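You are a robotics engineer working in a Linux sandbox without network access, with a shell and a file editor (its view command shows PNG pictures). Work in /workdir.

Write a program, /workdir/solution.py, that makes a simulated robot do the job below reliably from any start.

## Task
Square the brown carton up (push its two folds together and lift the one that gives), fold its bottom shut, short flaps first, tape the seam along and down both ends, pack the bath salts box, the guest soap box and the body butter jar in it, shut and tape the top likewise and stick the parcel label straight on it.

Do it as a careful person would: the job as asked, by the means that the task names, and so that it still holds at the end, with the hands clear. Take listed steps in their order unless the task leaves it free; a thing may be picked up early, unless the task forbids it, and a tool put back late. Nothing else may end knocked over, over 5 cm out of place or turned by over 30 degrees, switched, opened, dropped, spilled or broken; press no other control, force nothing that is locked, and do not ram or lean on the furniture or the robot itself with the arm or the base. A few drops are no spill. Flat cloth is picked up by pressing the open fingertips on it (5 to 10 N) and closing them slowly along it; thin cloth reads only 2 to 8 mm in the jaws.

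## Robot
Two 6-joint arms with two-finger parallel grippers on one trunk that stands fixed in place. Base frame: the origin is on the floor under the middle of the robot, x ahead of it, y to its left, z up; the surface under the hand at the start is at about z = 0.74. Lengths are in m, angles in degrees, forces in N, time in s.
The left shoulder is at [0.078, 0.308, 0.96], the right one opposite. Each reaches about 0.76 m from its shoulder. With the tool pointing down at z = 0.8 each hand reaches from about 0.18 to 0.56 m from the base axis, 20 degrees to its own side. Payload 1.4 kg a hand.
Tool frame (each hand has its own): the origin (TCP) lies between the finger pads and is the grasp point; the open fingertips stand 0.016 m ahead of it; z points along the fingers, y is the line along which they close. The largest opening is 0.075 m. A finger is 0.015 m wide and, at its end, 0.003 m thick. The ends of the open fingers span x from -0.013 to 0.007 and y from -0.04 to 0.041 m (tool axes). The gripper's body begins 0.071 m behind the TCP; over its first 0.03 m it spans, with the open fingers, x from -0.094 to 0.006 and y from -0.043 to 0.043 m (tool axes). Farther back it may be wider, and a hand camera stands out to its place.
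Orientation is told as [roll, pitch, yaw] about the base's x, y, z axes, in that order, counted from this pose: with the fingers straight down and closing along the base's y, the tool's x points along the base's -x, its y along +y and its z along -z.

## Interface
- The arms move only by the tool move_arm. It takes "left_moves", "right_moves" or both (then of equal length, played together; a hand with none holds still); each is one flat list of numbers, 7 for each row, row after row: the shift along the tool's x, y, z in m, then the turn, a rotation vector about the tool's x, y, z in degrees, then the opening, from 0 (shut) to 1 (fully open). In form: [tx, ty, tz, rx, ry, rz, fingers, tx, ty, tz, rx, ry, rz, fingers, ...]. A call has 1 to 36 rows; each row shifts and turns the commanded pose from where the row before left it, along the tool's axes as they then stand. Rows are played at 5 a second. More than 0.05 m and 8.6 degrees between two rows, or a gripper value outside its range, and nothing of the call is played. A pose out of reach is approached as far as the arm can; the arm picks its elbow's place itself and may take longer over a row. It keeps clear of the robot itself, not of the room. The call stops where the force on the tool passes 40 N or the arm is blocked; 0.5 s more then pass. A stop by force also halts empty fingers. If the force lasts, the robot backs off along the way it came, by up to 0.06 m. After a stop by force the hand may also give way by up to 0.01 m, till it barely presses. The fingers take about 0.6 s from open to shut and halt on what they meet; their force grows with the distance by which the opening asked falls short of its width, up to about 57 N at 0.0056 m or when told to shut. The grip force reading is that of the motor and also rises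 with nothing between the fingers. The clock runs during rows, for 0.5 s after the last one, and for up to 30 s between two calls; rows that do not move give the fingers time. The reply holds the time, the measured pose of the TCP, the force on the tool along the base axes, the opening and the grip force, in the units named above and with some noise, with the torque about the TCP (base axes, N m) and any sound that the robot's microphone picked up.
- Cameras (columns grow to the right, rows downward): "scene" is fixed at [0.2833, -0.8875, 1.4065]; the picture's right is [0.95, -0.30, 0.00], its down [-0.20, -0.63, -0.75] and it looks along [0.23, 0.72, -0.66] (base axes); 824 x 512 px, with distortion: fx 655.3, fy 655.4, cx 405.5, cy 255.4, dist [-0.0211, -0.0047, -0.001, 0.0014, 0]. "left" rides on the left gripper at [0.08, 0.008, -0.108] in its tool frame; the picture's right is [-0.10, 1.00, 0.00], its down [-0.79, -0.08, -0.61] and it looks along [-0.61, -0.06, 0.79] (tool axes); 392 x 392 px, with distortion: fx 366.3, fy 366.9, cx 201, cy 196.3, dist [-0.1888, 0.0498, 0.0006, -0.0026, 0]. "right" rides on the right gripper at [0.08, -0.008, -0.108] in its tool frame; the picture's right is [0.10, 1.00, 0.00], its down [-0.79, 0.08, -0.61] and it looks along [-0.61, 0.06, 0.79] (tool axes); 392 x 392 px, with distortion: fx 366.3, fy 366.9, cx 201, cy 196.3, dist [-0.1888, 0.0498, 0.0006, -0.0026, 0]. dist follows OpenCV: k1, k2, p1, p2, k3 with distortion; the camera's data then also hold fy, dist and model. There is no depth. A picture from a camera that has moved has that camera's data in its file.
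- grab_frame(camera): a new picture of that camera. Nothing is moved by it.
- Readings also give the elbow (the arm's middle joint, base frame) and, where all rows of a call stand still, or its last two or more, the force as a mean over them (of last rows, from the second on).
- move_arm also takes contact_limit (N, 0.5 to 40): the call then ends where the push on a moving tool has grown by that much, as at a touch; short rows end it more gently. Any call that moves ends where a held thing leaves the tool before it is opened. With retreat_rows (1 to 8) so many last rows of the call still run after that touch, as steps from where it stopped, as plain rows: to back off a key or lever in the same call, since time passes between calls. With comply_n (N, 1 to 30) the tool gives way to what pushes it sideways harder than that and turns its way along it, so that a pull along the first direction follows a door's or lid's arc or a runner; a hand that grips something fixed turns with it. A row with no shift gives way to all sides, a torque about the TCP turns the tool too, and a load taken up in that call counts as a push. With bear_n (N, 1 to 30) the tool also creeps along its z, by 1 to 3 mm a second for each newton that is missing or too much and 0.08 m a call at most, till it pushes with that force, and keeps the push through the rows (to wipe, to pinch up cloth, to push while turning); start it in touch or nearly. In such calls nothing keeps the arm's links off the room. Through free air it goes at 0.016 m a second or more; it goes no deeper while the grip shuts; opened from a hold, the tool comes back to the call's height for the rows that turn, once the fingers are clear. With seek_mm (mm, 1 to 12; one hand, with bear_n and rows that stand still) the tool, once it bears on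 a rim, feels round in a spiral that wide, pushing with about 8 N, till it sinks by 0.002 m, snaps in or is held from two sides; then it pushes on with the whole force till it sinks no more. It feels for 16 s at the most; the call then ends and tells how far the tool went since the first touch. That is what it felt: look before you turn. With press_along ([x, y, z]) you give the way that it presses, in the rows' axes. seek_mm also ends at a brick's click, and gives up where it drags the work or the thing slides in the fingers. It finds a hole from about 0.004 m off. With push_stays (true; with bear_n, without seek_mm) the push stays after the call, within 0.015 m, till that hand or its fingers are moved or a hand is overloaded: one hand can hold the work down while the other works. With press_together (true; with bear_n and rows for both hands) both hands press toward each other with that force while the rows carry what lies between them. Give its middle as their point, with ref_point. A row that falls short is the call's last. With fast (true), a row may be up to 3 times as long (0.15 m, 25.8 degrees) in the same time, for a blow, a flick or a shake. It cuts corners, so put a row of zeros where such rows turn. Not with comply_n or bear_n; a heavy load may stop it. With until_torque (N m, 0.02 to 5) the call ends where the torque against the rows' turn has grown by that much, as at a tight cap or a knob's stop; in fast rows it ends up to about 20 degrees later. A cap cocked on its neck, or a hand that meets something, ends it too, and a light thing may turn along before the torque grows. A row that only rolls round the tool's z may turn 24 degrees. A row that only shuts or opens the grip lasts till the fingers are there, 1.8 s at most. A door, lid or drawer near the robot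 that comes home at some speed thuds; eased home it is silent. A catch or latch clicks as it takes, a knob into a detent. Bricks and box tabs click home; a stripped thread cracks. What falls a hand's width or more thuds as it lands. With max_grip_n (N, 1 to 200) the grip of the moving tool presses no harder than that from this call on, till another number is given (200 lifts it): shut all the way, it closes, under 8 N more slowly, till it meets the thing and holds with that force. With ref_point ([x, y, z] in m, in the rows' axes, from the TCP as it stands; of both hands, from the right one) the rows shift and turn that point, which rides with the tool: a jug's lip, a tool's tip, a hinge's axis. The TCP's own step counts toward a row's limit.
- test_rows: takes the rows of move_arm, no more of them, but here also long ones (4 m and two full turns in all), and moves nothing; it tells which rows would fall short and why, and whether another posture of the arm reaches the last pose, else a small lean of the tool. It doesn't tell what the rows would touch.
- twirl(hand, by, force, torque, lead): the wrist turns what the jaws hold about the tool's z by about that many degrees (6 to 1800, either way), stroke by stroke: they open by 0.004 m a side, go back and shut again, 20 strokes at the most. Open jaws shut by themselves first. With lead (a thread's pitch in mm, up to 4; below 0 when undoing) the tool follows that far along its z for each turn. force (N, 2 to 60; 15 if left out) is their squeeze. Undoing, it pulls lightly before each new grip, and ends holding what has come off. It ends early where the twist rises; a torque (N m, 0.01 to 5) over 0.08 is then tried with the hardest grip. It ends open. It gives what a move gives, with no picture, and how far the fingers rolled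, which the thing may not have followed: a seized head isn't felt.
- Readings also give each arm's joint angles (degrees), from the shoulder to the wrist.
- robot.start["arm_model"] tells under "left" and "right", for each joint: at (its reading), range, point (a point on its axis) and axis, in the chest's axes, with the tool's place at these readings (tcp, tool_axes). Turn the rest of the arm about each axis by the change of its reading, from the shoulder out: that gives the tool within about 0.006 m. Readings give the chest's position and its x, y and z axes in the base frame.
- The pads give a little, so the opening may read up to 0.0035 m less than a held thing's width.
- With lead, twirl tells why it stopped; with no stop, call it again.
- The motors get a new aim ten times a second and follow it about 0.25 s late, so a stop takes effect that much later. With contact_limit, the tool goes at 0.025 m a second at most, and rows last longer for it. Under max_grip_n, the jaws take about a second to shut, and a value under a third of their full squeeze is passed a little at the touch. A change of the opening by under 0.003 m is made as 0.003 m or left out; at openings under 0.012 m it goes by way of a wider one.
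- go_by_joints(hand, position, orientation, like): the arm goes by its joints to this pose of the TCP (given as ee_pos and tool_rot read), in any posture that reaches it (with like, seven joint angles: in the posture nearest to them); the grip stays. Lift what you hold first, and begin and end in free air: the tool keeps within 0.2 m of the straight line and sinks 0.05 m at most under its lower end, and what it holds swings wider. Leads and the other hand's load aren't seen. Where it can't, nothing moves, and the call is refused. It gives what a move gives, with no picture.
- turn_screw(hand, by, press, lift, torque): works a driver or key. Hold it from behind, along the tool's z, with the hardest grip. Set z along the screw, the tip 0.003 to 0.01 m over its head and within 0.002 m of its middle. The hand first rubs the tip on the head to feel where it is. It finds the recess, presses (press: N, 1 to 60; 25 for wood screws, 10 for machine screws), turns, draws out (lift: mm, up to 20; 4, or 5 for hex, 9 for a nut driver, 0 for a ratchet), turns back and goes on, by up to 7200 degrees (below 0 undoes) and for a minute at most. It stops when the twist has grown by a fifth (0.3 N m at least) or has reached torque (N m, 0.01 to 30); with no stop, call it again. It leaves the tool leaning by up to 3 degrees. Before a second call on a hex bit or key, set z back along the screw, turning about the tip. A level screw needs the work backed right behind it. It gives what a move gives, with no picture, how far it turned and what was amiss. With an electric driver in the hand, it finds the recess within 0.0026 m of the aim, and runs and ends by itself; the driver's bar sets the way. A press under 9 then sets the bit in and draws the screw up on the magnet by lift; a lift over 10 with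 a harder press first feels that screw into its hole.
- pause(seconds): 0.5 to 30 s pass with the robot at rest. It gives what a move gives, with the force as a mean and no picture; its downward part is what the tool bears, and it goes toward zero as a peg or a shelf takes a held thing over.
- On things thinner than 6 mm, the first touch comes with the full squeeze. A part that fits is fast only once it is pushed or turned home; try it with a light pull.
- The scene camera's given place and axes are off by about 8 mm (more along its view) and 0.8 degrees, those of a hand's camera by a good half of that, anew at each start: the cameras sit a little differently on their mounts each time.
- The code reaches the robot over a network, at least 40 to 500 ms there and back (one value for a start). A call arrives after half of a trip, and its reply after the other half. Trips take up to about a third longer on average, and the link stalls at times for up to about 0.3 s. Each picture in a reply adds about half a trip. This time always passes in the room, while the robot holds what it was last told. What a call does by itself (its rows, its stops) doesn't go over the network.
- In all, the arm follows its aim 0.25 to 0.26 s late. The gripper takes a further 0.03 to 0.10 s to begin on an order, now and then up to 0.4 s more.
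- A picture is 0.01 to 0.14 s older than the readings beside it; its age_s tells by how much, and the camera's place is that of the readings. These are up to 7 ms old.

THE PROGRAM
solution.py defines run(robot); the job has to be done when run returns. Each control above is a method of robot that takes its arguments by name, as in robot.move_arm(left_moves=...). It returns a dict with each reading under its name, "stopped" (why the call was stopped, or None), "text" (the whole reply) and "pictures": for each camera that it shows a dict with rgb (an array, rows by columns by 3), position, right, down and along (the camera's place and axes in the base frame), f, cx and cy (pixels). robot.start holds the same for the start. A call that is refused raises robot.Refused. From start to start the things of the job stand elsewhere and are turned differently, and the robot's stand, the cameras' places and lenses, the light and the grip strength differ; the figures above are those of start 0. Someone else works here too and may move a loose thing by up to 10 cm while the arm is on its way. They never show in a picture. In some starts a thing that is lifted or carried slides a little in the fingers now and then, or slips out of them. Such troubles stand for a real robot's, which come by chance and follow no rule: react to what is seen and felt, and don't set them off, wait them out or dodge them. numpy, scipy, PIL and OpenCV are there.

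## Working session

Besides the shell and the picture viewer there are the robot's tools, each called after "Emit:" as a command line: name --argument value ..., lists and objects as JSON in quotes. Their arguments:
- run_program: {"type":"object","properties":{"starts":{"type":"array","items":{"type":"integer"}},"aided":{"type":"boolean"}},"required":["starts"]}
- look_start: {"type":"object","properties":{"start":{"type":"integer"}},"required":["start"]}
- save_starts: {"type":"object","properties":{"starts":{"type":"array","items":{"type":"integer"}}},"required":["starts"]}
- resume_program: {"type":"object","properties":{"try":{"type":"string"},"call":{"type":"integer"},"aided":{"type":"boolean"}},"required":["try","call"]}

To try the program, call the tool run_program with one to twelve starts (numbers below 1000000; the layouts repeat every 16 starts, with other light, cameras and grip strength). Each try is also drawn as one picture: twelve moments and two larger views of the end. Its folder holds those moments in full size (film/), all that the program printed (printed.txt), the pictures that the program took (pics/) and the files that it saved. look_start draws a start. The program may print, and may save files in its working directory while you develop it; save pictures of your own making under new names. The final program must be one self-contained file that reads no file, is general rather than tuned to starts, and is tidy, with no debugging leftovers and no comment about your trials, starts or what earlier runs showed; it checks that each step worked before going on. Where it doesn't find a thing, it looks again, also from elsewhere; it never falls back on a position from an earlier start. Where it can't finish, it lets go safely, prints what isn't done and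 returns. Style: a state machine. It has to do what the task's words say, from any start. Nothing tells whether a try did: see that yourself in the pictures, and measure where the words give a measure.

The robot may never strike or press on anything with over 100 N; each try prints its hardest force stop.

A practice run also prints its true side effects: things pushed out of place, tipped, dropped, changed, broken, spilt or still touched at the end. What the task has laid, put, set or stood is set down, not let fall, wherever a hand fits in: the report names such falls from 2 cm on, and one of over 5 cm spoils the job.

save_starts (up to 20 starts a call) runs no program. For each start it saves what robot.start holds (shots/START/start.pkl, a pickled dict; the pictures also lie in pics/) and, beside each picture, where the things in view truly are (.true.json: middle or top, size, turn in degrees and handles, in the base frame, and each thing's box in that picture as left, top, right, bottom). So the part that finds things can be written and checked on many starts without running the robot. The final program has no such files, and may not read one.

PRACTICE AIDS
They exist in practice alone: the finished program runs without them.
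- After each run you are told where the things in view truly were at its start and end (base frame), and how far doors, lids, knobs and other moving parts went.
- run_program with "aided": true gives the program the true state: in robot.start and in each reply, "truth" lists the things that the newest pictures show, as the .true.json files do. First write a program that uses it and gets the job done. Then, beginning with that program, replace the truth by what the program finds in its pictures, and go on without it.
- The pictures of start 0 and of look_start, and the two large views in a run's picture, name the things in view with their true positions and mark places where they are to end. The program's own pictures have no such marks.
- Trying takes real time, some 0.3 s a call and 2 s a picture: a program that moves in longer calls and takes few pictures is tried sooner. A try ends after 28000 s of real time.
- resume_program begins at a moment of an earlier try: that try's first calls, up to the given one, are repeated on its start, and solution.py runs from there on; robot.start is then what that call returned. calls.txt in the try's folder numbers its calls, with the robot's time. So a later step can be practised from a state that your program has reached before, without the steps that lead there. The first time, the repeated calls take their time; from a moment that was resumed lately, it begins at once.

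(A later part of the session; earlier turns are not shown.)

Emit:
run_program --starts '[111,112,114,115,118,119,120,122,123,125]'

```text
start 111: the program ran to its end; ended at 2137 s after 1035 calls; force stops 0; side effects: none; picture: runs/131_start111/film.png
truly, at the start (base frame, m): brown carton middle [0.51, -0.205, 0.742], turned -90.0 degrees; bath salts box middle [0.54, 0.05, 0.763], turned -90.0 degrees; brown carton inside top [0.465, -0.205, 0.828], turned -90.0 degrees; guest soap box middle [0.445, 0.092, 0.759], turned -90.0 degrees; body butter jar middle [0.445, -0.005, 0.764], turned -90.0 degrees; parcel label middle [0.684, 0.02, 0.815], turned -90.0 degrees; brown carton left bottom flap middle [0.42, -0.17, 0.749], turned to 0.0 degrees (shut 90.0, open 0.0); brown carton front bottom flap middle [0.416, -0.205, 0.742], turned to 0.0 degrees (shut 90.0, open 0.0); brown carton left wall middle [0.51, -0.17, 0.749], turned to 2.0 degrees (shut 90.0, open 0.0); brown carton back bottom flap middle [0.416, -0.375, 0.752], turned to 0.0 degrees (shut 90.0, open 0.0); brown carton right bottom flap middle [0.42, -0.41, 0.745], turned to -0.0 degrees (shut 90.0, open 0.0); brown carton back wall middle [0.51, -0.375, 0.752], turned to 178.0 degrees (shut 90.0, open 0.0); toiletries tray middle [0.49, 0.05, 0.745], turned -90.0 degrees; brown carton left top flap middle [0.6, -0.17, 0.749], turned to 0.0 degrees (shut 90.0, open 0.0); brown carton front top flap middle [0.604, -0.205, 0.742], turned to 0.0 degrees (shut 90.0, open 0.0); brown carton right wall middle [0.51, -0.41, 0.745], turned to 2.0 degrees (shut 90.0, open 0.0)
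truly, at the end (base frame, m): brown carton middle [0.562, -0.232, 0.792], turned -88.0 degrees; parcel label middle [0.437, -0.237, 0.845], turned -179.0 degrees; brown carton right top flap middle [0.477, -0.313, 0.839], turned to 89.9 degrees (shut 90.0, open 0.0); brown carton back top flap middle [0.431, -0.235, 0.843], turned to 90.1 degrees (shut 90.0, open 0.0); brown carton right wall middle [0.478, -0.356, 0.792], turned to 89.9 degrees (shut 90.0, open 0.0); brown carton back wall middle [0.388, -0.236, 0.792], turned to 90.1 degrees (shut 90.0, open 0.0); brown carton front top flap middle [0.518, -0.233, 0.843], turned to 90.1 degrees (shut 90.0, open 0.0); brown carton left top flap middle [0.473, -0.155, 0.839], turned to 89.9 degrees (shut 90.0, open 0.0); brown carton left wall middle [0.471, -0.112, 0.792], turned to 89.9 degrees (shut 90.0, open 0.0); blue tape gun middle [0.54, -0.617, 0.769], turned 0.0 degrees; toiletries tray middle [0.49, 0.05, 0.745], turned -90.0 degrees
truly, parts that move: brown carton left bottom flap turns from 90 (shut) to 0 (open) degrees: 0 at the start, 0 to 112.8 on the way, 89.7 at the end; brown carton front bottom flap turns from 90 (shut) to 0 (open) degrees: 0 at the start, -2.5 to 90.3 on the way, 90 at the end; brown carton left wall turns from 90 (shut) to 0 (open) degrees: 2 at the start, 2 to 135 on the way, 89.9 at the end; brown carton back bottom flap turns from 90 (shut) to 0 (open) degrees: 0 at the start, -6.8 to 90.3 on the way, 90 at the end; brown carton right bottom flap turns from 90 (shut) to 0 (open) degrees: -0 at the start, -0 to 107.3 on the way, 89.7 at the end; brown carton back wall turns from 90 (shut) to 0 (open) degrees: 178 at the start, 45 to 178 on the way, 90.1 at the end; brown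 carton left top flap turns from 90 (shut) to 0 (open) degrees: 0 at the start, 0 to 109.9 on the way, 89.9 at the end; brown carton front top flap turns from 90 (shut) to 0 (open) degrees: 0 at the start, -1.2 to 90.3 on the way, 90.1 at the end

start 112: the program ran to its end; ended at 1908 s after 1036 calls; force stops 0; side effects: none; picture: runs/131_start112/film.png
truly, at the start (base frame, m): brown carton middle [0.499, -0.242, 0.742], turned -100.0 degrees; bath salts box middle [0.547, 0.049, 0.763], turned -89.0 degrees; brown carton inside top [0.455, -0.234, 0.828], turned -100.0 degrees; guest soap box middle [0.452, 0.089, 0.759], turned -89.0 degrees; body butter jar middle [0.454, -0.008, 0.764], turned -89.0 degrees; parcel label middle [0.674, 0.067, 0.815], turned -96.0 degrees; brown carton left bottom flap middle [0.416, -0.191, 0.749], turned to 0.0 degrees (shut 90.0, open 0.0); brown carton front bottom flap middle [0.406, -0.225, 0.742], turned to 0.0 degrees (shut 90.0, open 0.0); brown carton left wall middle [0.505, -0.207, 0.749], turned to 2.0 degrees (shut 90.0, open 0.0); brown carton back bottom flap middle [0.376, -0.392, 0.752], turned to 0.0 degrees (shut 90.0, open 0.0); brown carton right bottom flap middle [0.374, -0.427, 0.745], turned to -0.0 degrees (shut 90.0, open 0.0); brown carton back wall middle [0.469, -0.409, 0.752], turned to 178.0 degrees (shut 90.0, open 0.0); brown carton left top flap middle [0.593, -0.223, 0.749], turned to 0.0 degrees (shut 90.0, open 0.0); brown carton front top flap middle [0.591, -0.258, 0.742], turned to 0.0 degrees (shut 90.0, open 0.0); brown carton right wall middle [0.462, -0.444, 0.745], turned to 2.0 degrees (shut 90.0, open 0.0); toiletries tray middle [0.497, 0.048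, 0.745], turned -89.0 degrees
truly, at the end (base frame, m): brown carton middle [0.56, -0.233, 0.792], turned -87.0 degrees; parcel label middle [0.434, -0.243, 0.845], turned -178.0 degrees; brown carton right top flap middle [0.478, -0.316, 0.839], turned to 89.8 degrees (shut 90.0, open 0.0); brown carton back top flap middle [0.43, -0.24, 0.843], turned to 90.1 degrees (shut 90.0, open 0.0); brown carton right wall middle [0.481, -0.359, 0.792], turned to 90.2 degrees (shut 90.0, open 0.0); brown carton back wall middle [0.387, -0.242, 0.792], turned to 89.8 degrees (shut 90.0, open 0.0); brown carton front top flap middle [0.517, -0.236, 0.843], turned to 90.1 degrees (shut 90.0, open 0.0); brown carton left top flap middle [0.469, -0.159, 0.839], turned to 89.8 degrees (shut 90.0, open 0.0); brown carton left wall middle [0.467, -0.116, 0.792], turned to 90.2 degrees (shut 90.0, open 0.0); blue tape gun middle [0.512, -0.63, 0.769], turned 1.0 degrees
truly, parts that move: brown carton left bottom flap turns from 90 (shut) to 0 (open) degrees: 0 at the start, -0.9 to 108.3 on the way, 89.7 at the end; brown carton front bottom flap turns from 90 (shut) to 0 (open) degrees: 0 at the start, -2.5 to 90.3 on the way, 90 at the end; brown carton left wall turns from 90 (shut) to 0 (open) degrees: 2 at the start, 2 to 135 on the way, 90.2 at the end; brown carton back bottom flap turns from 90 (shut) to 0 (open) degrees: 0 at the start, -12.1 to 90.3 on the way, 90 at the end; brown carton right bottom flap turns from 90 (shut) to 0 (open) degrees: -0 at the start, -0 to 108.2 on the way, 89.7 at the end; brown carton back wall turns from 90 (shut) to 0 (open) degrees: 178 at the start, 45 to 178 on the way, 89.8 at the end; brown carton left top flap turns from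 90 (shut) to 0 (open) degrees: 0 at the start, 0 to 110.6 on the way, 89.8 at the end; brown carton front top flap turns from 90 (shut) to 0 (open) degrees: 0 at the start, -1.4 to 90.3 on the way, 90.1 at the end

start 114: the program ran to its end; ended at 1893 s after 1080 calls; force stops 0; side effects: none; picture: runs/131_start114/film.png
truly, at the start (base frame, m): brown carton middle [0.509, -0.158, 0.742], turned -108.0 degrees; bath salts box middle [0.54, 0.1, 0.763], turned -90.0 degrees; brown carton inside top [0.467, -0.144, 0.828], turned -108.0 degrees; guest soap box middle [0.445, 0.142, 0.759], turned -90.0 degrees; body butter jar middle [0.445, 0.045, 0.764], turned -90.0 degrees; parcel label middle [0.655, 0.108, 0.815], turned -97.0 degrees; brown carton back bottom flap middle [0.368, -0.291, 0.752], turned to 0.0 degrees (shut 90.0, open 0.0); brown carton front bottom flap middle [0.42, -0.129, 0.742], turned to 0.0 degrees (shut 90.0, open 0.0); brown carton left bottom flap middle [0.434, -0.097, 0.749], turned to 0.0 degrees (shut 90.0, open 0.0); brown carton back wall middle [0.458, -0.32, 0.752], turned to 178.0 degrees (shut 90.0, open 0.0); brown carton left wall middle [0.52, -0.124, 0.749], turned to 2.0 degrees (shut 90.0, open 0.0); brown carton back top flap middle [0.547, -0.348, 0.752], turned to 0.0 degrees (shut 90.0, open 0.0); brown carton front top flap middle [0.599, -0.186, 0.742], turned to 0.0 degrees (shut 90.0, open 0.0); brown carton left top flap middle [0.605, -0.151, 0.749], turned to 0.0 degrees (shut 90.0, open 0.0); toiletries tray middle [0.49, 0.1, 0.745], turned -90.0 degrees
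truly, at the end (base frame, m): brown carton middle [0.559, -0.182, 0.792], turned -91.0 degrees; parcel label middle [0.438, -0.181, 0.845], turned 179.0 degrees; brown carton right top flap middle [0.471, -0.259, 0.839], turned to 89.8 degrees (shut 90.0, open 0.0); brown carton right wall middle [0.47, -0.302, 0.792], turned to 89.9 degrees (shut 90.0, open 0.0); brown carton back top flap middle [0.428, -0.18, 0.843], turned to 89.7 degrees (shut 90.0, open 0.0); brown carton front top flap middle [0.516, -0.181, 0.843], turned to 90.1 degrees (shut 90.0, open 0.0); brown carton back wall middle [0.385, -0.179, 0.792], turned to 90.1 degrees (shut 90.0, open 0.0); brown carton left top flap middle [0.473, -0.102, 0.839], turned to 89.8 degrees (shut 90.0, open 0.0); blue tape gun middle [0.518, -0.579, 0.769], turned -17.0 degrees; brown carton left wall middle [0.474, -0.059, 0.792], turned to 89.9 degrees (shut 90.0, open 0.0); toiletries tray middle [0.491, 0.103, 0.745], turned -91.0 degrees
truly, parts that move: brown carton back bottom flap turns from 90 (shut) to 0 (open) degrees: 0 at the start, -7.4 to 90.3 on the way, 90 at the end; brown carton front bottom flap turns from 90 (shut) to 0 (open) degrees: 0 at the start, -4 to 90.3 on the way, 90 at the end; brown carton left bottom flap turns from 90 (shut) to 0 (open) degrees: 0 at the start, 0 to 96.7 on the way, 89.7 at the end; brown carton back wall turns from 90 (shut) to 0 (open) degrees: 178 at the start, 45 to 178 on the way, 90.1 at the end; brown carton left wall turns from 90 (shut) to 0 (open) degrees: 2 at the start, 2 to 135 on the way, 89.9 at the end; brown carton back top flap turns from 90 (shut) to 0 (open) degrees: 0 at the start, -1.3 to 89.9 on the way, 89.7 at the end; brown carton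 front top flap turns from 90 (shut) to 0 (open) degrees: 0 at the start, -1.9 to 90.3 on the way, 90.1 at the end; brown carton left top flap turns from 90 (shut) to 0 (open) degrees: 0 at the start, 0 to 106.6 on the way, 89.8 at the end

start 115: the program ran to its end; ended at 1722 s after 1018 calls; force stops 0; side effects: none; picture: runs/131_start115/film.png
truly, at the start (base frame, m): brown carton middle [0.46, -0.155, 0.742], turned -90.0 degrees; bath salts box middle [0.473, 0.073, 0.763], turned -156.0 degrees; brown carton inside top [0.415, -0.155, 0.828], turned -90.0 degrees; guest soap box middle [0.473, 0.177, 0.759], turned -156.0 degrees; body butter jar middle [0.384, 0.138, 0.764], turned -156.0 degrees; parcel label middle [0.634, 0.07, 0.815], turned -90.0 degrees; brown carton left bottom flap middle [0.37, -0.12, 0.749], turned to 0.0 degrees (shut 90.0, open 0.0); brown carton front bottom flap middle [0.366, -0.155, 0.742], turned to 0.0 degrees (shut 90.0, open 0.0); brown carton left wall middle [0.46, -0.12, 0.749], turned to 2.0 degrees (shut 90.0, open 0.0); brown carton back bottom flap middle [0.366, -0.325, 0.752], turned to 0.0 degrees (shut 90.0, open 0.0); brown carton right bottom flap middle [0.37, -0.36, 0.745], turned to -0.0 degrees (shut 90.0, open 0.0); brown carton back wall middle [0.46, -0.325, 0.752], turned to 178.0 degrees (shut 90.0, open 0.0); brown carton left top flap middle [0.55, -0.12, 0.749], turned to 0.0 degrees (shut 90.0, open 0.0); brown carton front top flap middle [0.554, -0.155, 0.742], turned to 0.0 degrees (shut 90.0, open 0.0); brown carton right wall middle [0.46, -0.36, 0.745], turned to 2.0 degrees (shut 90.0, open 0.0); brown carton back top flap middle [0.554, -0.325, 0.752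], turned to 0.0 degrees (shut 90.0, open 0.0)
truly, at the end (base frame, m): brown carton middle [0.545, -0.199, 0.792], turned -89.0 degrees; parcel label middle [0.417, -0.203, 0.845], turned -180.0 degrees; brown carton right top flap middle [0.459, -0.279, 0.839], turned to 89.8 degrees (shut 90.0, open 0.0); brown carton right wall middle [0.459, -0.322, 0.792], turned to 89.8 degrees (shut 90.0, open 0.0); brown carton back top flap middle [0.414, -0.201, 0.843], turned to 89.8 degrees (shut 90.0, open 0.0); brown carton front top flap middle [0.501, -0.2, 0.843], turned to 90.1 degrees (shut 90.0, open 0.0); brown carton back wall middle [0.371, -0.202, 0.792], turned to 90.2 degrees (shut 90.0, open 0.0); brown carton left top flap middle [0.457, -0.122, 0.839], turned to 89.8 degrees (shut 90.0, open 0.0); blue tape gun middle [0.488, -0.568, 0.769], turned 0.0 degrees; brown carton left wall middle [0.456, -0.078, 0.792], turned to 89.8 degrees (shut 90.0, open 0.0); toiletries tray middle [0.453, 0.119, 0.745], turned -156.0 degrees
truly, parts that move: brown carton left bottom flap turns from 90 (shut) to 0 (open) degrees: 0 at the start, -0.8 to 104.9 on the way, 89.7 at the end; brown carton front bottom flap turns from 90 (shut) to 0 (open) degrees: 0 at the start, -5.4 to 90.3 on the way, 90 at the end; brown carton left wall turns from 90 (shut) to 0 (open) degrees: 2 at the start, 2 to 135 on the way, 89.8 at the end; brown carton back bottom flap turns from 90 (shut) to 0 (open) degrees: 0 at the start, -10.2 to 90.3 on the way, 90 at the end; brown carton right bottom flap turns from 90 (shut) to 0 (open) degrees: -0 at the start, -0 to 106.1 on the way, 89.7 at the end; brown carton back wall turns from 90 (shut) to 0 (open) degrees: 178 at the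 start, 45 to 178 on the way, 90.2 at the end; brown carton left top flap turns from 90 (shut) to 0 (open) degrees: 0 at the start, 0 to 108.3 on the way, 89.8 at the end; brown carton front top flap turns from 90 (shut) to 0 (open) degrees: 0 at the start, -1 to 90.3 on the way, 90.1 at the end

start 118: the program ran to its end; ended at 2266 s after 1076 calls; force stops 0; side effects: none; picture: runs/131_start118/film.png
truly, at the start (base frame, m): brown carton middle [0.374, -0.185, 0.742], turned -92.0 degrees; bath salts box middle [0.44, 0.097, 0.763], turned -87.0 degrees; brown carton inside top [0.33, -0.183, 0.828], turned -92.0 degrees; body butter jar middle [0.349, 0.036, 0.764], turned -87.0 degrees; parcel label middle [0.562, 0.106, 0.815], turned -91.0 degrees; brown carton left bottom flap middle [0.285, -0.147, 0.749], turned to 0.0 degrees (shut 90.0, open 0.0); brown carton front bottom flap middle [0.28, -0.182, 0.742], turned to 0.0 degrees (shut 90.0, open 0.0); brown carton left wall middle [0.375, -0.15, 0.749], turned to 2.0 degrees (shut 90.0, open 0.0); brown carton left top flap middle [0.465, -0.152, 0.749], turned to 0.0 degrees (shut 90.0, open 0.0); brown carton front top flap middle [0.468, -0.187, 0.742], turned to 0.0 degrees (shut 90.0, open 0.0); brown carton back bottom flap middle [0.276, -0.352, 0.752], turned to 0.0 degrees (shut 90.0, open 0.0); brown carton back wall middle [0.369, -0.355, 0.752], turned to 178.0 degrees (shut 90.0, open 0.0); brown carton back top flap middle [0.463, -0.357, 0.752], turned to 0.0 degrees (shut 90.0, open 0.0); toiletries tray middle [0.39, 0.094, 0.745], turned -87.0 degrees; label feeder middle [0.588, 0.105, 0.777], turned -91.0 degrees
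truly, at the end (base frame, m): brown carton middle [0.529, -0.196, 0.792], turned -89.0 degrees; parcel label middle [0.403, -0.199, 0.845], turned 180.0 degrees; brown carton right top flap middle [0.443, -0.276, 0.839], turned to 89.9 degrees (shut 90.0, open 0.0); brown carton right wall middle [0.444, -0.319, 0.792], turned to 89.8 degrees (shut 90.0, open 0.0); brown carton back top flap middle [0.399, -0.198, 0.843], turned to 90.2 degrees (shut 90.0, open 0.0); brown carton front top flap middle [0.486, -0.197, 0.843], turned to 90.1 degrees (shut 90.0, open 0.0); brown carton back wall middle [0.355, -0.199, 0.792], turned to 90.2 degrees (shut 90.0, open 0.0); brown carton left top flap middle [0.441, -0.119, 0.839], turned to 89.9 degrees (shut 90.0, open 0.0); blue tape gun middle [0.451, -0.585, 0.769], turned -7.0 degrees; brown carton left wall middle [0.44, -0.076, 0.792], turned to 89.8 degrees (shut 90.0, open 0.0); toiletries tray middle [0.391, 0.094, 0.745], turned -87.0 degrees; label feeder middle [0.588, 0.105, 0.777], turned -91.0 degrees
truly, parts that move: brown carton left bottom flap turns from 90 (shut) to 0 (open) degrees: 0 at the start, -3.2 to 101.2 on the way, 89.7 at the end; brown carton front bottom flap turns from 90 (shut) to 0 (open) degrees: 0 at the start, -2.8 to 90.3 on the way, 90 at the end; brown carton left wall turns from 90 (shut) to 0 (open) degrees: 2 at the start, 2 to 135 on the way, 89.8 at the end; brown carton left top flap turns from 90 (shut) to 0 (open) degrees: 0 at the start, -0.3 to 109.1 on the way, 89.9 at the end; brown carton front top flap turns from 90 (shut) to 0 (open) degrees: 0 at the start, -7.6 to 90.3 on the way, 90.1 at the end; brown carton back bottom flap turns from 90 (shut) to 0 (open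) degrees: 0 at the start, -3.9 to 90.3 on the way, 90 at the end; brown carton back wall turns from 90 (shut) to 0 (open) degrees: 178 at the start, 45 to 178 on the way, 90.2 at the end; brown carton back top flap turns from 90 (shut) to 0 (open) degrees: 0 at the start, -3.3 to 90.2 on the way, 90.2 at the end
short_flaps: the short flaps jam

start 119: the program ran to its end; ended at 1796 s after 1057 calls; force stops 0; side effects: none; picture: runs/131_start119/film.png
truly, at the start (base frame, m): brown carton middle [0.41, -0.155, 0.742], turned -90.0 degrees; bath salts box middle [0.416, 0.141, 0.763], turned -5.0 degrees; brown carton inside top [0.365, -0.155, 0.828], turned -90.0 degrees; guest soap box middle [0.366, 0.05, 0.759], turned -5.0 degrees; body butter jar middle [0.463, 0.042, 0.764], turned -5.0 degrees; parcel label middle [0.584, 0.07, 0.815], turned -90.0 degrees; brown carton left bottom flap middle [0.32, -0.12, 0.749], turned to 0.0 degrees (shut 90.0, open 0.0); brown carton front bottom flap middle [0.316, -0.155, 0.742], turned to 0.0 degrees (shut 90.0, open 0.0); brown carton left wall middle [0.41, -0.12, 0.749], turned to 2.0 degrees (shut 90.0, open 0.0); brown carton back bottom flap middle [0.316, -0.325, 0.752], turned to 0.0 degrees (shut 90.0, open 0.0); brown carton left top flap middle [0.5, -0.12, 0.749], turned to 0.0 degrees (shut 90.0, open 0.0); brown carton front top flap middle [0.504, -0.155, 0.742], turned to 0.0 degrees (shut 90.0, open 0.0); brown carton back wall middle [0.41, -0.325, 0.752], turned to 178.0 degrees (shut 90.0, open 0.0); brown carton right bottom flap middle [0.32, -0.36, 0.745], turned to -0.0 degrees (shut 90.0, open 0.0); brown carton right wall middle [0.41, -0.36, 0.745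], turned to 2.0 degrees (shut 90.0, open 0.0); toiletries tray middle [0.412, 0.091, 0.745], turned -5.0 degrees
truly, at the end (base frame, m): brown carton middle [0.536, -0.203, 0.792], turned -89.0 degrees; parcel label middle [0.413, -0.205, 0.845], turned -177.0 degrees; brown carton right top flap middle [0.451, -0.283, 0.839], turned to 89.8 degrees (shut 90.0, open 0.0); brown carton back top flap middle [0.406, -0.206, 0.843], turned to 89.7 degrees (shut 90.0, open 0.0); brown carton right wall middle [0.452, -0.327, 0.792], turned to 89.9 degrees (shut 90.0, open 0.0); brown carton front top flap middle [0.493, -0.204, 0.843], turned to 90.1 degrees (shut 90.0, open 0.0); brown carton back wall middle [0.363, -0.206, 0.792], turned to 90.1 degrees (shut 90.0, open 0.0); brown carton left top flap middle [0.448, -0.126, 0.839], turned to 89.8 degrees (shut 90.0, open 0.0); blue tape gun middle [0.442, -0.571, 0.769], turned -1.0 degrees; brown carton left wall middle [0.447, -0.083, 0.792], turned to 89.9 degrees (shut 90.0, open 0.0); toiletries tray middle [0.411, 0.094, 0.745], turned -5.0 degrees; carton leaflet middle [0.72, -0.24, 0.873], turned -90.0 degrees
truly, parts that move: brown carton left bottom flap turns from 90 (shut) to 0 (open) degrees: 0 at the start, -0.7 to 100.6 on the way, 89.7 at the end; brown carton front bottom flap turns from 90 (shut) to 0 (open) degrees: 0 at the start, -7.6 to 90.3 on the way, 90 at the end; brown carton left wall turns from 90 (shut) to 0 (open) degrees: 2 at the start, 2 to 135 on the way, 89.9 at the end; brown carton back bottom flap turns from 90 (shut) to 0 (open) degrees: 0 at the start, -10.6 to 90.3 on the way, 90 at the end; brown carton left top flap turns from 90 (shut) to 0 (open) degrees: 0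 at the start, 0 to 107.6 on the way, 89.8 at the end; brown carton front top flap turns from 90 (shut) to 0 (open) degrees: 0 at the start, -1.7 to 90.3 on the way, 90.1 at the end; brown carton back wall turns from 90 (shut) to 0 (open) degrees: 178 at the start, 45 to 178 on the way, 90.1 at the end; brown carton right bottom flap turns from 90 (shut) to 0 (open) degrees: -0 at the start, -0 to 107.8 on the way, 89.7 at the end
tape: the gun has slid in the fingers

start 120: the program ran to its end; ended at 2272 s after 1103 calls; force stops 0; side effects: none; picture: runs/131_start120/film.png
truly, at the start (base frame, m): bath salts box middle [0.554, 0.103, 0.763], turned -86.0 degrees; brown carton inside top [0.445, -0.187, 0.828], turned -89.0 degrees; guest soap box middle [0.457, 0.139, 0.759], turned -86.0 degrees; body butter jar middle [0.463, 0.042, 0.764], turned -86.0 degrees; parcel label middle [0.664, 0.054, 0.815], turned -90.0 degrees; brown carton left bottom flap middle [0.399, -0.153, 0.749], turned to 0.0 degrees (shut 90.0, open 0.0); brown carton front bottom flap middle [0.395, -0.188, 0.742], turned to 0.0 degrees (shut 90.0, open 0.0); brown carton left wall middle [0.488, -0.151, 0.749], turned to 2.0 degrees (shut 90.0, open 0.0); brown carton back bottom flap middle [0.398, -0.358, 0.752], turned to 0.0 degrees (shut 90.0, open 0.0); brown carton right bottom flap middle [0.403, -0.393, 0.745], turned to -0.0 degrees (shut 90.0, open 0.0); brown carton back wall middle [0.492, -0.356, 0.752], turned to 178.0 degrees (shut 90.0, open 0.0); brown carton left top flap middle [0.578, -0.15, 0.749], turned to 0.0 degrees (shut 90.0, open 0.0); brown carton right wall middle [0.493, -0.392, 0.745], turned to 2.0 degrees (shut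 90.0, open 0.0); brown carton front top flap middle [0.583, -0.185, 0.742], turned to 0.0 degrees (shut 90.0, open 0.0); brown carton back top flap middle [0.586, -0.355, 0.752], turned to 0.0 degrees (shut 90.0, open 0.0); toiletries tray middle [0.504, 0.1, 0.745], turned -86.0 degrees
truly, at the end (base frame, m): brown carton middle [0.559, -0.187, 0.792], turned -88.0 degrees; parcel label middle [0.435, -0.195, 0.845], turned -180.0 degrees; brown carton right top flap middle [0.476, -0.269, 0.839], turned to 89.8 degrees (shut 90.0, open 0.0); brown carton right wall middle [0.477, -0.312, 0.792], turned to 90.3 degrees (shut 90.0, open 0.0); brown carton back top flap middle [0.429, -0.191, 0.843], turned to 90.1 degrees (shut 90.0, open 0.0); brown carton back wall middle [0.385, -0.193, 0.792], turned to 89.7 degrees (shut 90.0, open 0.0); brown carton front top flap middle [0.516, -0.189, 0.843], turned to 90.1 degrees (shut 90.0, open 0.0); brown carton left top flap middle [0.469, -0.111, 0.839], turned to 89.8 degrees (shut 90.0, open 0.0); blue tape gun middle [0.53, -0.553, 0.769], turned 12.0 degrees; brown carton left wall middle [0.467, -0.068, 0.792], turned to 90.3 degrees (shut 90.0, open 0.0); toiletries tray middle [0.504, 0.1, 0.745], turned -86.0 degrees
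truly, parts that move: brown carton left bottom flap turns from 90 (shut) to 0 (open) degrees: 0 at the start, -1.5 to 107.3 on the way, 89.7 at the end; brown carton front bottom flap turns from 90 (shut) to 0 (open) degrees: 0 at the start, -2 to 90.3 on the way, 90 at the end; brown carton left wall turns from 90 (shut) to 0 (open) degrees: 2 at the start, 2 to 135 on the way, 90.3 at the end; brown carton back bottom flap turns from 90 (shut) to 0 (open) degrees: 0 at the start, -9.3 to 90.2 on the way, 90 at the end; brown carton right bottom flap turns from 90 (shut) to 0 (open) degrees: -0 at the start, -0 to 106.3 on the way, 89.7 at the end; brown carton back wall turns from 90 (shut) to 0 (open) degrees: 178 at the start, 45 to 178 on the way, 89.7 at the end; brown carton left top flap turns from 90 (shut) to 0 (open) degrees: 0 at the start, 0 to 109.8 on the way, 89.8 at the end; brown carton right wall turns from 90 (shut) to 0 (open) degrees: 2 at the start, 2 to 135 on the way, 90.3 at the end
pack: the jar has been moved

start 122: the program ran to its end; ended at 1745 s after 1056 calls; force stops 0; side effects: none; picture: runs/131_start122/film.png
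truly, at the start (base frame, m): brown carton middle [0.408, -0.124, 0.742], turned -81.0 degrees; bath salts box middle [0.49, 0.15, 0.763], turned -90.0 degrees; brown carton inside top [0.364, -0.131, 0.829], turned -81.0 degrees; guest soap box middle [0.395, 0.192, 0.759], turned -90.0 degrees; body butter jar middle [0.395, 0.095, 0.764], turned -90.0 degrees; parcel label middle [0.63, 0.137, 0.815], turned -90.0 degrees; brown carton left bottom flap middle [0.314, -0.104, 0.749], turned to 0.1 degrees (shut 90.0, open 0.0); brown carton front bottom flap middle [0.316, -0.139, 0.742], turned to -0.0 degrees (shut 90.0, open 0.0); brown carton left wall middle [0.403, -0.089, 0.749], turned to 2.0 degrees (shut 90.0, open 0.0); brown carton left top flap middle [0.491, -0.075, 0.749], turned to 0.1 degrees (shut 90.0, open 0.0); brown carton front top flap middle [0.501, -0.109, 0.742], turned to -0.0 degrees (shut 90.0, open 0.0); brown carton back bottom flap middle [0.343, -0.307, 0.752], turned to 0.1 degrees (shut 90.0, open 0.0); brown carton back wall middle [0.436, -0.292, 0.752], turned to 178.0 degrees (shut 90.0, open 0.0); brown carton right bottom flap middle [0.353, -0.341, 0.745], turned to -0.1 degrees (shut 90.0, open 0.0); brown carton right wall middle [0.442, -0.327, 0.745], turned to 2.0 degrees (shut 90.0, open 0.0); brown carton back top flap middle [0.529, -0.276, 0.752], turned to 0.1 degrees (shut 90.0, open 0.0)
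truly, at the end (base frame, m): brown carton middle [0.543, -0.135, 0.792], turned -89.0 degrees; parcel label middle [0.417, -0.134, 0.845], turned -178.0 degrees; brown carton right top flap middle [0.458, -0.215, 0.839], turned to 89.9 degrees (shut 90.0, open 0.0); brown carton right wall middle [0.459, -0.259, 0.792], turned to 89.9 degrees (shut 90.0, open 0.0); brown carton back top flap middle [0.412, -0.138, 0.843], turned to 90.2 degrees (shut 90.0, open 0.0); brown carton front top flap middle [0.5, -0.136, 0.843], turned to 90.2 degrees (shut 90.0, open 0.0); brown carton back wall middle [0.369, -0.139, 0.792], turned to 90.1 degrees (shut 90.0, open 0.0); blue tape gun middle [0.493, -0.561, 0.769], turned 27.0 degrees; toiletries tray middle [0.44, 0.15, 0.745], turned -90.0 degrees; brown carton left top flap middle [0.454, -0.058, 0.839], turned to 89.9 degrees (shut 90.0, open 0.0); brown carton left wall middle [0.453, -0.015, 0.792], turned to 89.9 degrees (shut 90.0, open 0.0)
truly, parts that move: brown carton left bottom flap turns from 90 (shut) to 0 (open) degrees: 0.1 at the start, 0.1 to 101.1 on the way, 89.7 at the end; brown carton front bottom flap turns from 90 (shut) to 0 (open) degrees: -0 at the start, -4 to 90.3 on the way, 90 at the end; brown carton left wall turns from 90 (shut) to 0 (open) degrees: 2 at the start, 2 to 135 on the way, 89.9 at the end; brown carton left top flap turns from 90 (shut) to 0 (open) degrees: 0.1 at the start, 0.1 to 105.7 on the way, 89.9 at the end; brown carton front top flap turns from 90 (shut) to 0 (open) degrees: -0 at the start, -1.4 to 90.3 on the way, 90.2 at the end; brown carton back bottom flap turns from 90 (shut) to 0 (open) degrees: 0.1 at the start, -6.6 to 90.3 on the way, 90 at the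 end; brown carton back wall turns from 90 (shut) to 0 (open) degrees: 178 at the start, 45 to 178 on the way, 90.1 at the end; brown carton right bottom flap turns from 90 (shut) to 0 (open) degrees: -0.1 at the start, -0.1 to 106.4 on the way, 89.7 at the end

start 123: the program ran to its end; ended at 1792 s after 1056 calls; force stops 0; side effects: none; picture: runs/131_start123/film.png
truly, at the start (base frame, m): brown carton middle [0.496, -0.181, 0.742], turned -87.0 degrees; bath salts box middle [0.504, 0.071, 0.763], turned -165.0 degrees; brown carton inside top [0.451, -0.183, 0.828], turned -87.0 degrees; guest soap box middle [0.52, 0.173, 0.759], turned -165.0 degrees; body butter jar middle [0.426, 0.149, 0.764], turned -165.0 degrees; parcel label middle [0.678, 0.088, 0.815], turned -78.0 degrees; brown carton left bottom flap middle [0.404, -0.15, 0.749], turned to 0.0 degrees (shut 90.0, open 0.0); brown carton front bottom flap middle [0.402, -0.186, 0.742], turned to 0.0 degrees (shut 90.0, open 0.0); brown carton left wall middle [0.494, -0.146, 0.749], turned to 2.0 degrees (shut 90.0, open 0.0); brown carton back bottom flap middle [0.411, -0.355, 0.752], turned to 0.0 degrees (shut 90.0, open 0.0); brown carton back wall middle [0.505, -0.35, 0.752], turned to 178.0 degrees (shut 90.0, open 0.0); brown carton left top flap middle [0.583, -0.141, 0.749], turned to 0.0 degrees (shut 90.0, open 0.0); brown carton front top flap middle [0.589, -0.175, 0.742], turned to 0.0 degrees (shut 90.0, open 0.0); toiletries tray middle [0.491, 0.119, 0.745], turned -165.0 degrees; brown carton back top flap middle [0.599, -0.345, 0.752], turned to 0.0 degrees (shut 90.0, open 0.0)
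truly, at the end (base frame, m): brown carton middle [0.559, -0.192, 0.792], turned -88.0 degrees; parcel label middle [0.436, -0.194, 0.845], turned -179.0 degrees; brown carton right top flap middle [0.475, -0.274, 0.839], turned to 89.8 degrees (shut 90.0, open 0.0); brown carton right wall middle [0.476, -0.317, 0.792], turned to 89.9 degrees (shut 90.0, open 0.0); brown carton back top flap middle [0.428, -0.197, 0.843], turned to 90.0 degrees (shut 90.0, open 0.0); brown carton back wall middle [0.385, -0.198, 0.792], turned to 90.1 degrees (shut 90.0, open 0.0); brown carton front top flap middle [0.516, -0.194, 0.843], turned to 90.1 degrees (shut 90.0, open 0.0); brown carton left top flap middle [0.469, -0.117, 0.839], turned to 89.8 degrees (shut 90.0, open 0.0); blue tape gun middle [0.505, -0.577, 0.769], turned -4.0 degrees; brown carton left wall middle [0.468, -0.073, 0.792], turned to 89.9 degrees (shut 90.0, open 0.0); toiletries tray middle [0.491, 0.119, 0.745], turned -165.0 degrees
truly, parts that move: brown carton left bottom flap turns from 90 (shut) to 0 (open) degrees: 0 at the start, -1.9 to 101.8 on the way, 89.7 at the end; brown carton front bottom flap turns from 90 (shut) to 0 (open) degrees: 0 at the start, -5.1 to 90.3 on the way, 90 at the end; brown carton left wall turns from 90 (shut) to 0 (open) degrees: 2 at the start, 2 to 135 on the way, 89.9 at the end; brown carton back bottom flap turns from 90 (shut) to 0 (open) degrees: 0 at the start, -10.6 to 90.3 on the way, 90 at the end; brown carton back wall turns from 90 (shut) to 0 (open) degrees: 178 at the start, 45 to 178 on the way, 90.1 at the end; brown carton left top flap turns from 90 (shut) to 0 (open) degrees: 0 at the start, 0 to 107 on the way, 89.8 at the end; brown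 carton front top flap turns from 90 (shut) to 0 (open) degrees: 0 at the start, -1.5 to 90.3 on the way, 90.1 at the end; brown carton back top flap turns from 90 (shut) to 0 (open) degrees: 0 at the start, -2.5 to 90 on the way, 90 at the end

start 125: the program ran to its end; ended at 2115 s after 1243 calls; force stops 2, the hardest at 40 N; side effects: none; picture: runs/131_start125/film.png
truly, at the start (base frame, m): brown carton middle [0.538, -0.282, 0.742], turned -82.0 degrees; bath salts box middle [0.559, -0.007, 0.763], turned -87.0 degrees; brown carton inside top [0.494, -0.288, 0.828], turned -82.0 degrees; guest soap box middle [0.462, 0.031, 0.759], turned -87.0 degrees; body butter jar middle [0.466, -0.066, 0.764], turned -87.0 degrees; parcel label middle [0.676, -0.039, 0.815], turned -87.0 degrees; brown carton left bottom flap middle [0.444, -0.259, 0.749], turned to 0.0 degrees (shut 90.0, open 0.0); brown carton front bottom flap middle [0.445, -0.295, 0.742], turned to 0.0 degrees (shut 90.0, open 0.0); brown carton left wall middle [0.533, -0.247, 0.749], turned to 2.0 degrees (shut 90.0, open 0.0); brown carton back bottom flap middle [0.469, -0.463, 0.752], turned to 0.0 degrees (shut 90.0, open 0.0); brown carton right bottom flap middle [0.477, -0.497, 0.745], turned to -0.0 degrees (shut 90.0, open 0.0); brown carton back wall middle [0.562, -0.45, 0.752], turned to 178.0 degrees (shut 90.0, open 0.0); brown carton left top flap middle [0.622, -0.234, 0.749], turned to 0.0 degrees (shut 90.0, open 0.0); toiletries tray middle [0.509, -0.009, 0.745], turned -87.0 degrees; brown carton front top flap middle [0.631, -0.269, 0.742], turned to 0.0 degrees (shut 90.0, open 0.0); brown carton right wall middle [0.567, -0.485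, 0.745], turned to 2.0 degrees (shut 90.0, open 0.0)
truly, at the end (base frame, m): brown carton middle [0.578, -0.295, 0.792], turned -91.0 degrees; parcel label middle [0.456, -0.298, 0.845], turned -179.0 degrees; brown carton back top flap middle [0.447, -0.292, 0.843], turned to 90.1 degrees (shut 90.0, open 0.0); brown carton right top flap middle [0.489, -0.372, 0.839], turned to 89.8 degrees (shut 90.0, open 0.0); brown carton back wall middle [0.404, -0.291, 0.792], turned to 90.1 degrees (shut 90.0, open 0.0); brown carton right wall middle [0.488, -0.415, 0.792], turned to 89.9 degrees (shut 90.0, open 0.0); brown carton front top flap middle [0.534, -0.294, 0.843], turned to 90.0 degrees (shut 90.0, open 0.0); brown carton left top flap middle [0.493, -0.214, 0.839], turned to 89.8 degrees (shut 90.0, open 0.0); brown carton left wall middle [0.494, -0.171, 0.792], turned to 89.9 degrees (shut 90.0, open 0.0); blue tape gun middle [0.534, -0.664, 0.769], turned -24.0 degrees
truly, parts that move: brown carton left bottom flap turns from 90 (shut) to 0 (open) degrees: 0 at the start, 0 to 101.4 on the way, 89.7 at the end; brown carton front bottom flap turns from 90 (shut) to 0 (open) degrees: 0 at the start, -2 to 90.3 on the way, 90 at the end; brown carton left wall turns from 90 (shut) to 0 (open) degrees: 2 at the start, 2 to 135 on the way, 89.9 at the end; brown carton back bottom flap turns from 90 (shut) to 0 (open) degrees: 0 at the start, -2.1 to 90.3 on the way, 90 at the end; brown carton right bottom flap turns from 90 (shut) to 0 (open) degrees: -0 at the start, -0 to 113.7 on the way, 89.7 at the end; brown carton back wall turns from 90 (shut) to 0 (open) degrees: 178 at the start, 45 to 178 on the way, 90.1 at the end; brown carton left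 top flap turns from 90 (shut) to 0 (open) degrees: 0 at the start, 0 to 109.8 on the way, 89.8 at the end; brown carton front top flap turns from 90 (shut) to 0 (open) degrees: 0 at the start, -1.5 to 90.3 on the way, 90 at the end
tape: the roller has slipped off the edge
tape: a long flap has escaped the fingers
label: stopped in row 3 (left hand): the force on the tool passed its limit at 40 N (the readings are from after the stop); the commanded pose is now the measured one
recover: stopped in row 6 (left hand): the force on the tool passed its limit at 40 N (the readings are from after the stop); the commanded pose is now the measured one
```

```bash
cd /workdir; cat chk.py; python3 -W ignore chk.py "131*"; ls v/c*.png; ls runs/131_start125 runs/131_start125/film; cat runs/131_start125/printed.txt; head -5 runs/131_start125/calls.txt; ls runs/131_start125/pics | wc -l
```

```text
"""chk.py RUNGLOB : bottom tape, contents, last right-end view, end, for unaided runs"""
import sys,glob,json,os,numpy as np,cv2
from PIL import Image,ImageDraw
S=250
def proj(j,p):
    d=np.array(p)-j['position']; z=d@j['along']; f=j.get('f',j.get('fx')); return np.array([j['cx']+f*(d@j['right'])/z,j['cy']+f*(d@j['down'])/z]),f/z
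def crop(f,p,half):
    j=json.load(open(f[:-4]+'.json')); c,k=proj(j,p); r=half*k
    return Image.open(f).convert('RGB').crop((int(c[0]-r),int(c[1]-r),int(c[0]+r),int(c[1]+r))).resize((S,S),Image.BICUBIC)
def hsv(im): return cv2.cvtColor(np.array(im),cv2.COLOR_RGB2HSV).astype(int)
rows=[]
for d in sorted(glob.glob('runs/'+sys.argv[1]),key=lambda d:int(d.split('start')[1])):
    fs=sorted(glob.glob(d+'/pics/*.png'),key=lambda f:int(os.path.basename(f).split('_')[0]))
    sc=[f for f in fs if 'scene' in f]; n=lambda f:int(os.path.basename(f).split('_')[0])
    # where the tape is at the end
    last=sc[-1]; best=None
    def orange(f,p):
        h=hsv(crop(f,p,.13)); return ((h[...,0]>8)&(h[...,0]<20)&(h[...,1]>165)&(h[...,2]>120)).mean()
    y=max(np.arange(-.34,-.08,.02),key=lambda y:orange(last,[.465,y,.84]))
    o=np.array([orange(f,[.465,y+.02,.92]) for f in sc]); N=n(last)
    first=[i for i,f in enumerate(sc) if .36*N<n(f)<.56*N]; top=o[first].max(); i=[k for k in first if o[k]>.7*top][-1]
    def items(f):
        j=json.load(open(f[:-4]+'.json')); c,k=proj(j,[.46,y,.76])
        if not(60<c[0]<330 and 30<c[1]<300): return 0
        h=hsv(crop(f,[.46,y,.76],.09)); s=h[...,1]>70
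        return min(((h[...,0]>a)&(h[...,0]<b)&s).sum() for a,b in((75,100),(125,150),(155,178)))
    hand=[f for f in fs if 'scene' not in f and .5*N<n(f)<.8*N]; inside=max(hand,key=items)
    ims=[crop(sc[i],[.465,y+.02,.88],.19),crop(inside,[.46,y,.77],.13),crop(last,[.465,y,.81],.19),Image.open(sorted(glob.glob(d+'/film/*.png'))[-1]).convert('RGB').resize((int(S*1.6),S))]
    ImageDraw.Draw(ims[0]).text((3,2),d.split('start')[1],fill='yellow'); rows.append(np.hstack([np.array(i) for i in ims]))
for k in range(0,len(rows),5): Image.fromarray(np.vstack(rows[k:k+5])).save(f'v/c{k//5}.png')
v/c.png
v/c0.png
v/c1.png
v/c2.png
v/c3.png
v/c4.png
v/c5.png
v/c6.png
v/c7.png
runs/131_start125:
calls.txt
film
film.png
pics
printed.txt
solution.py

runs/131_start125/film:
00_0s.png
01_505s.png
02_979s.png
03_1165s.png
04_1385s.png
05_1485s.png
06_1618s.png
07_1767s.png
08_1899s.png
09_1948s.png
10_2005s.png
11_2115s.png
tape: the roller has slipped off the edge
tape: a long flap has escaped the fingers
label: stopped in row 3 (left hand): the force on the tool passed its limit at 40 N (the readings are from after the stop); the commanded pose is now the measured one
recover: stopped in row 6 (left hand): the force on the tool passed its limit at 40 N (the readings are from after the stop); the commanded pose is now the measured one
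1 1.2 s move_arm
2 2.7 s move_arm
3 3.8 s pause
4 3.9 s grab_frame
5 8.1 s move_arm
518
```

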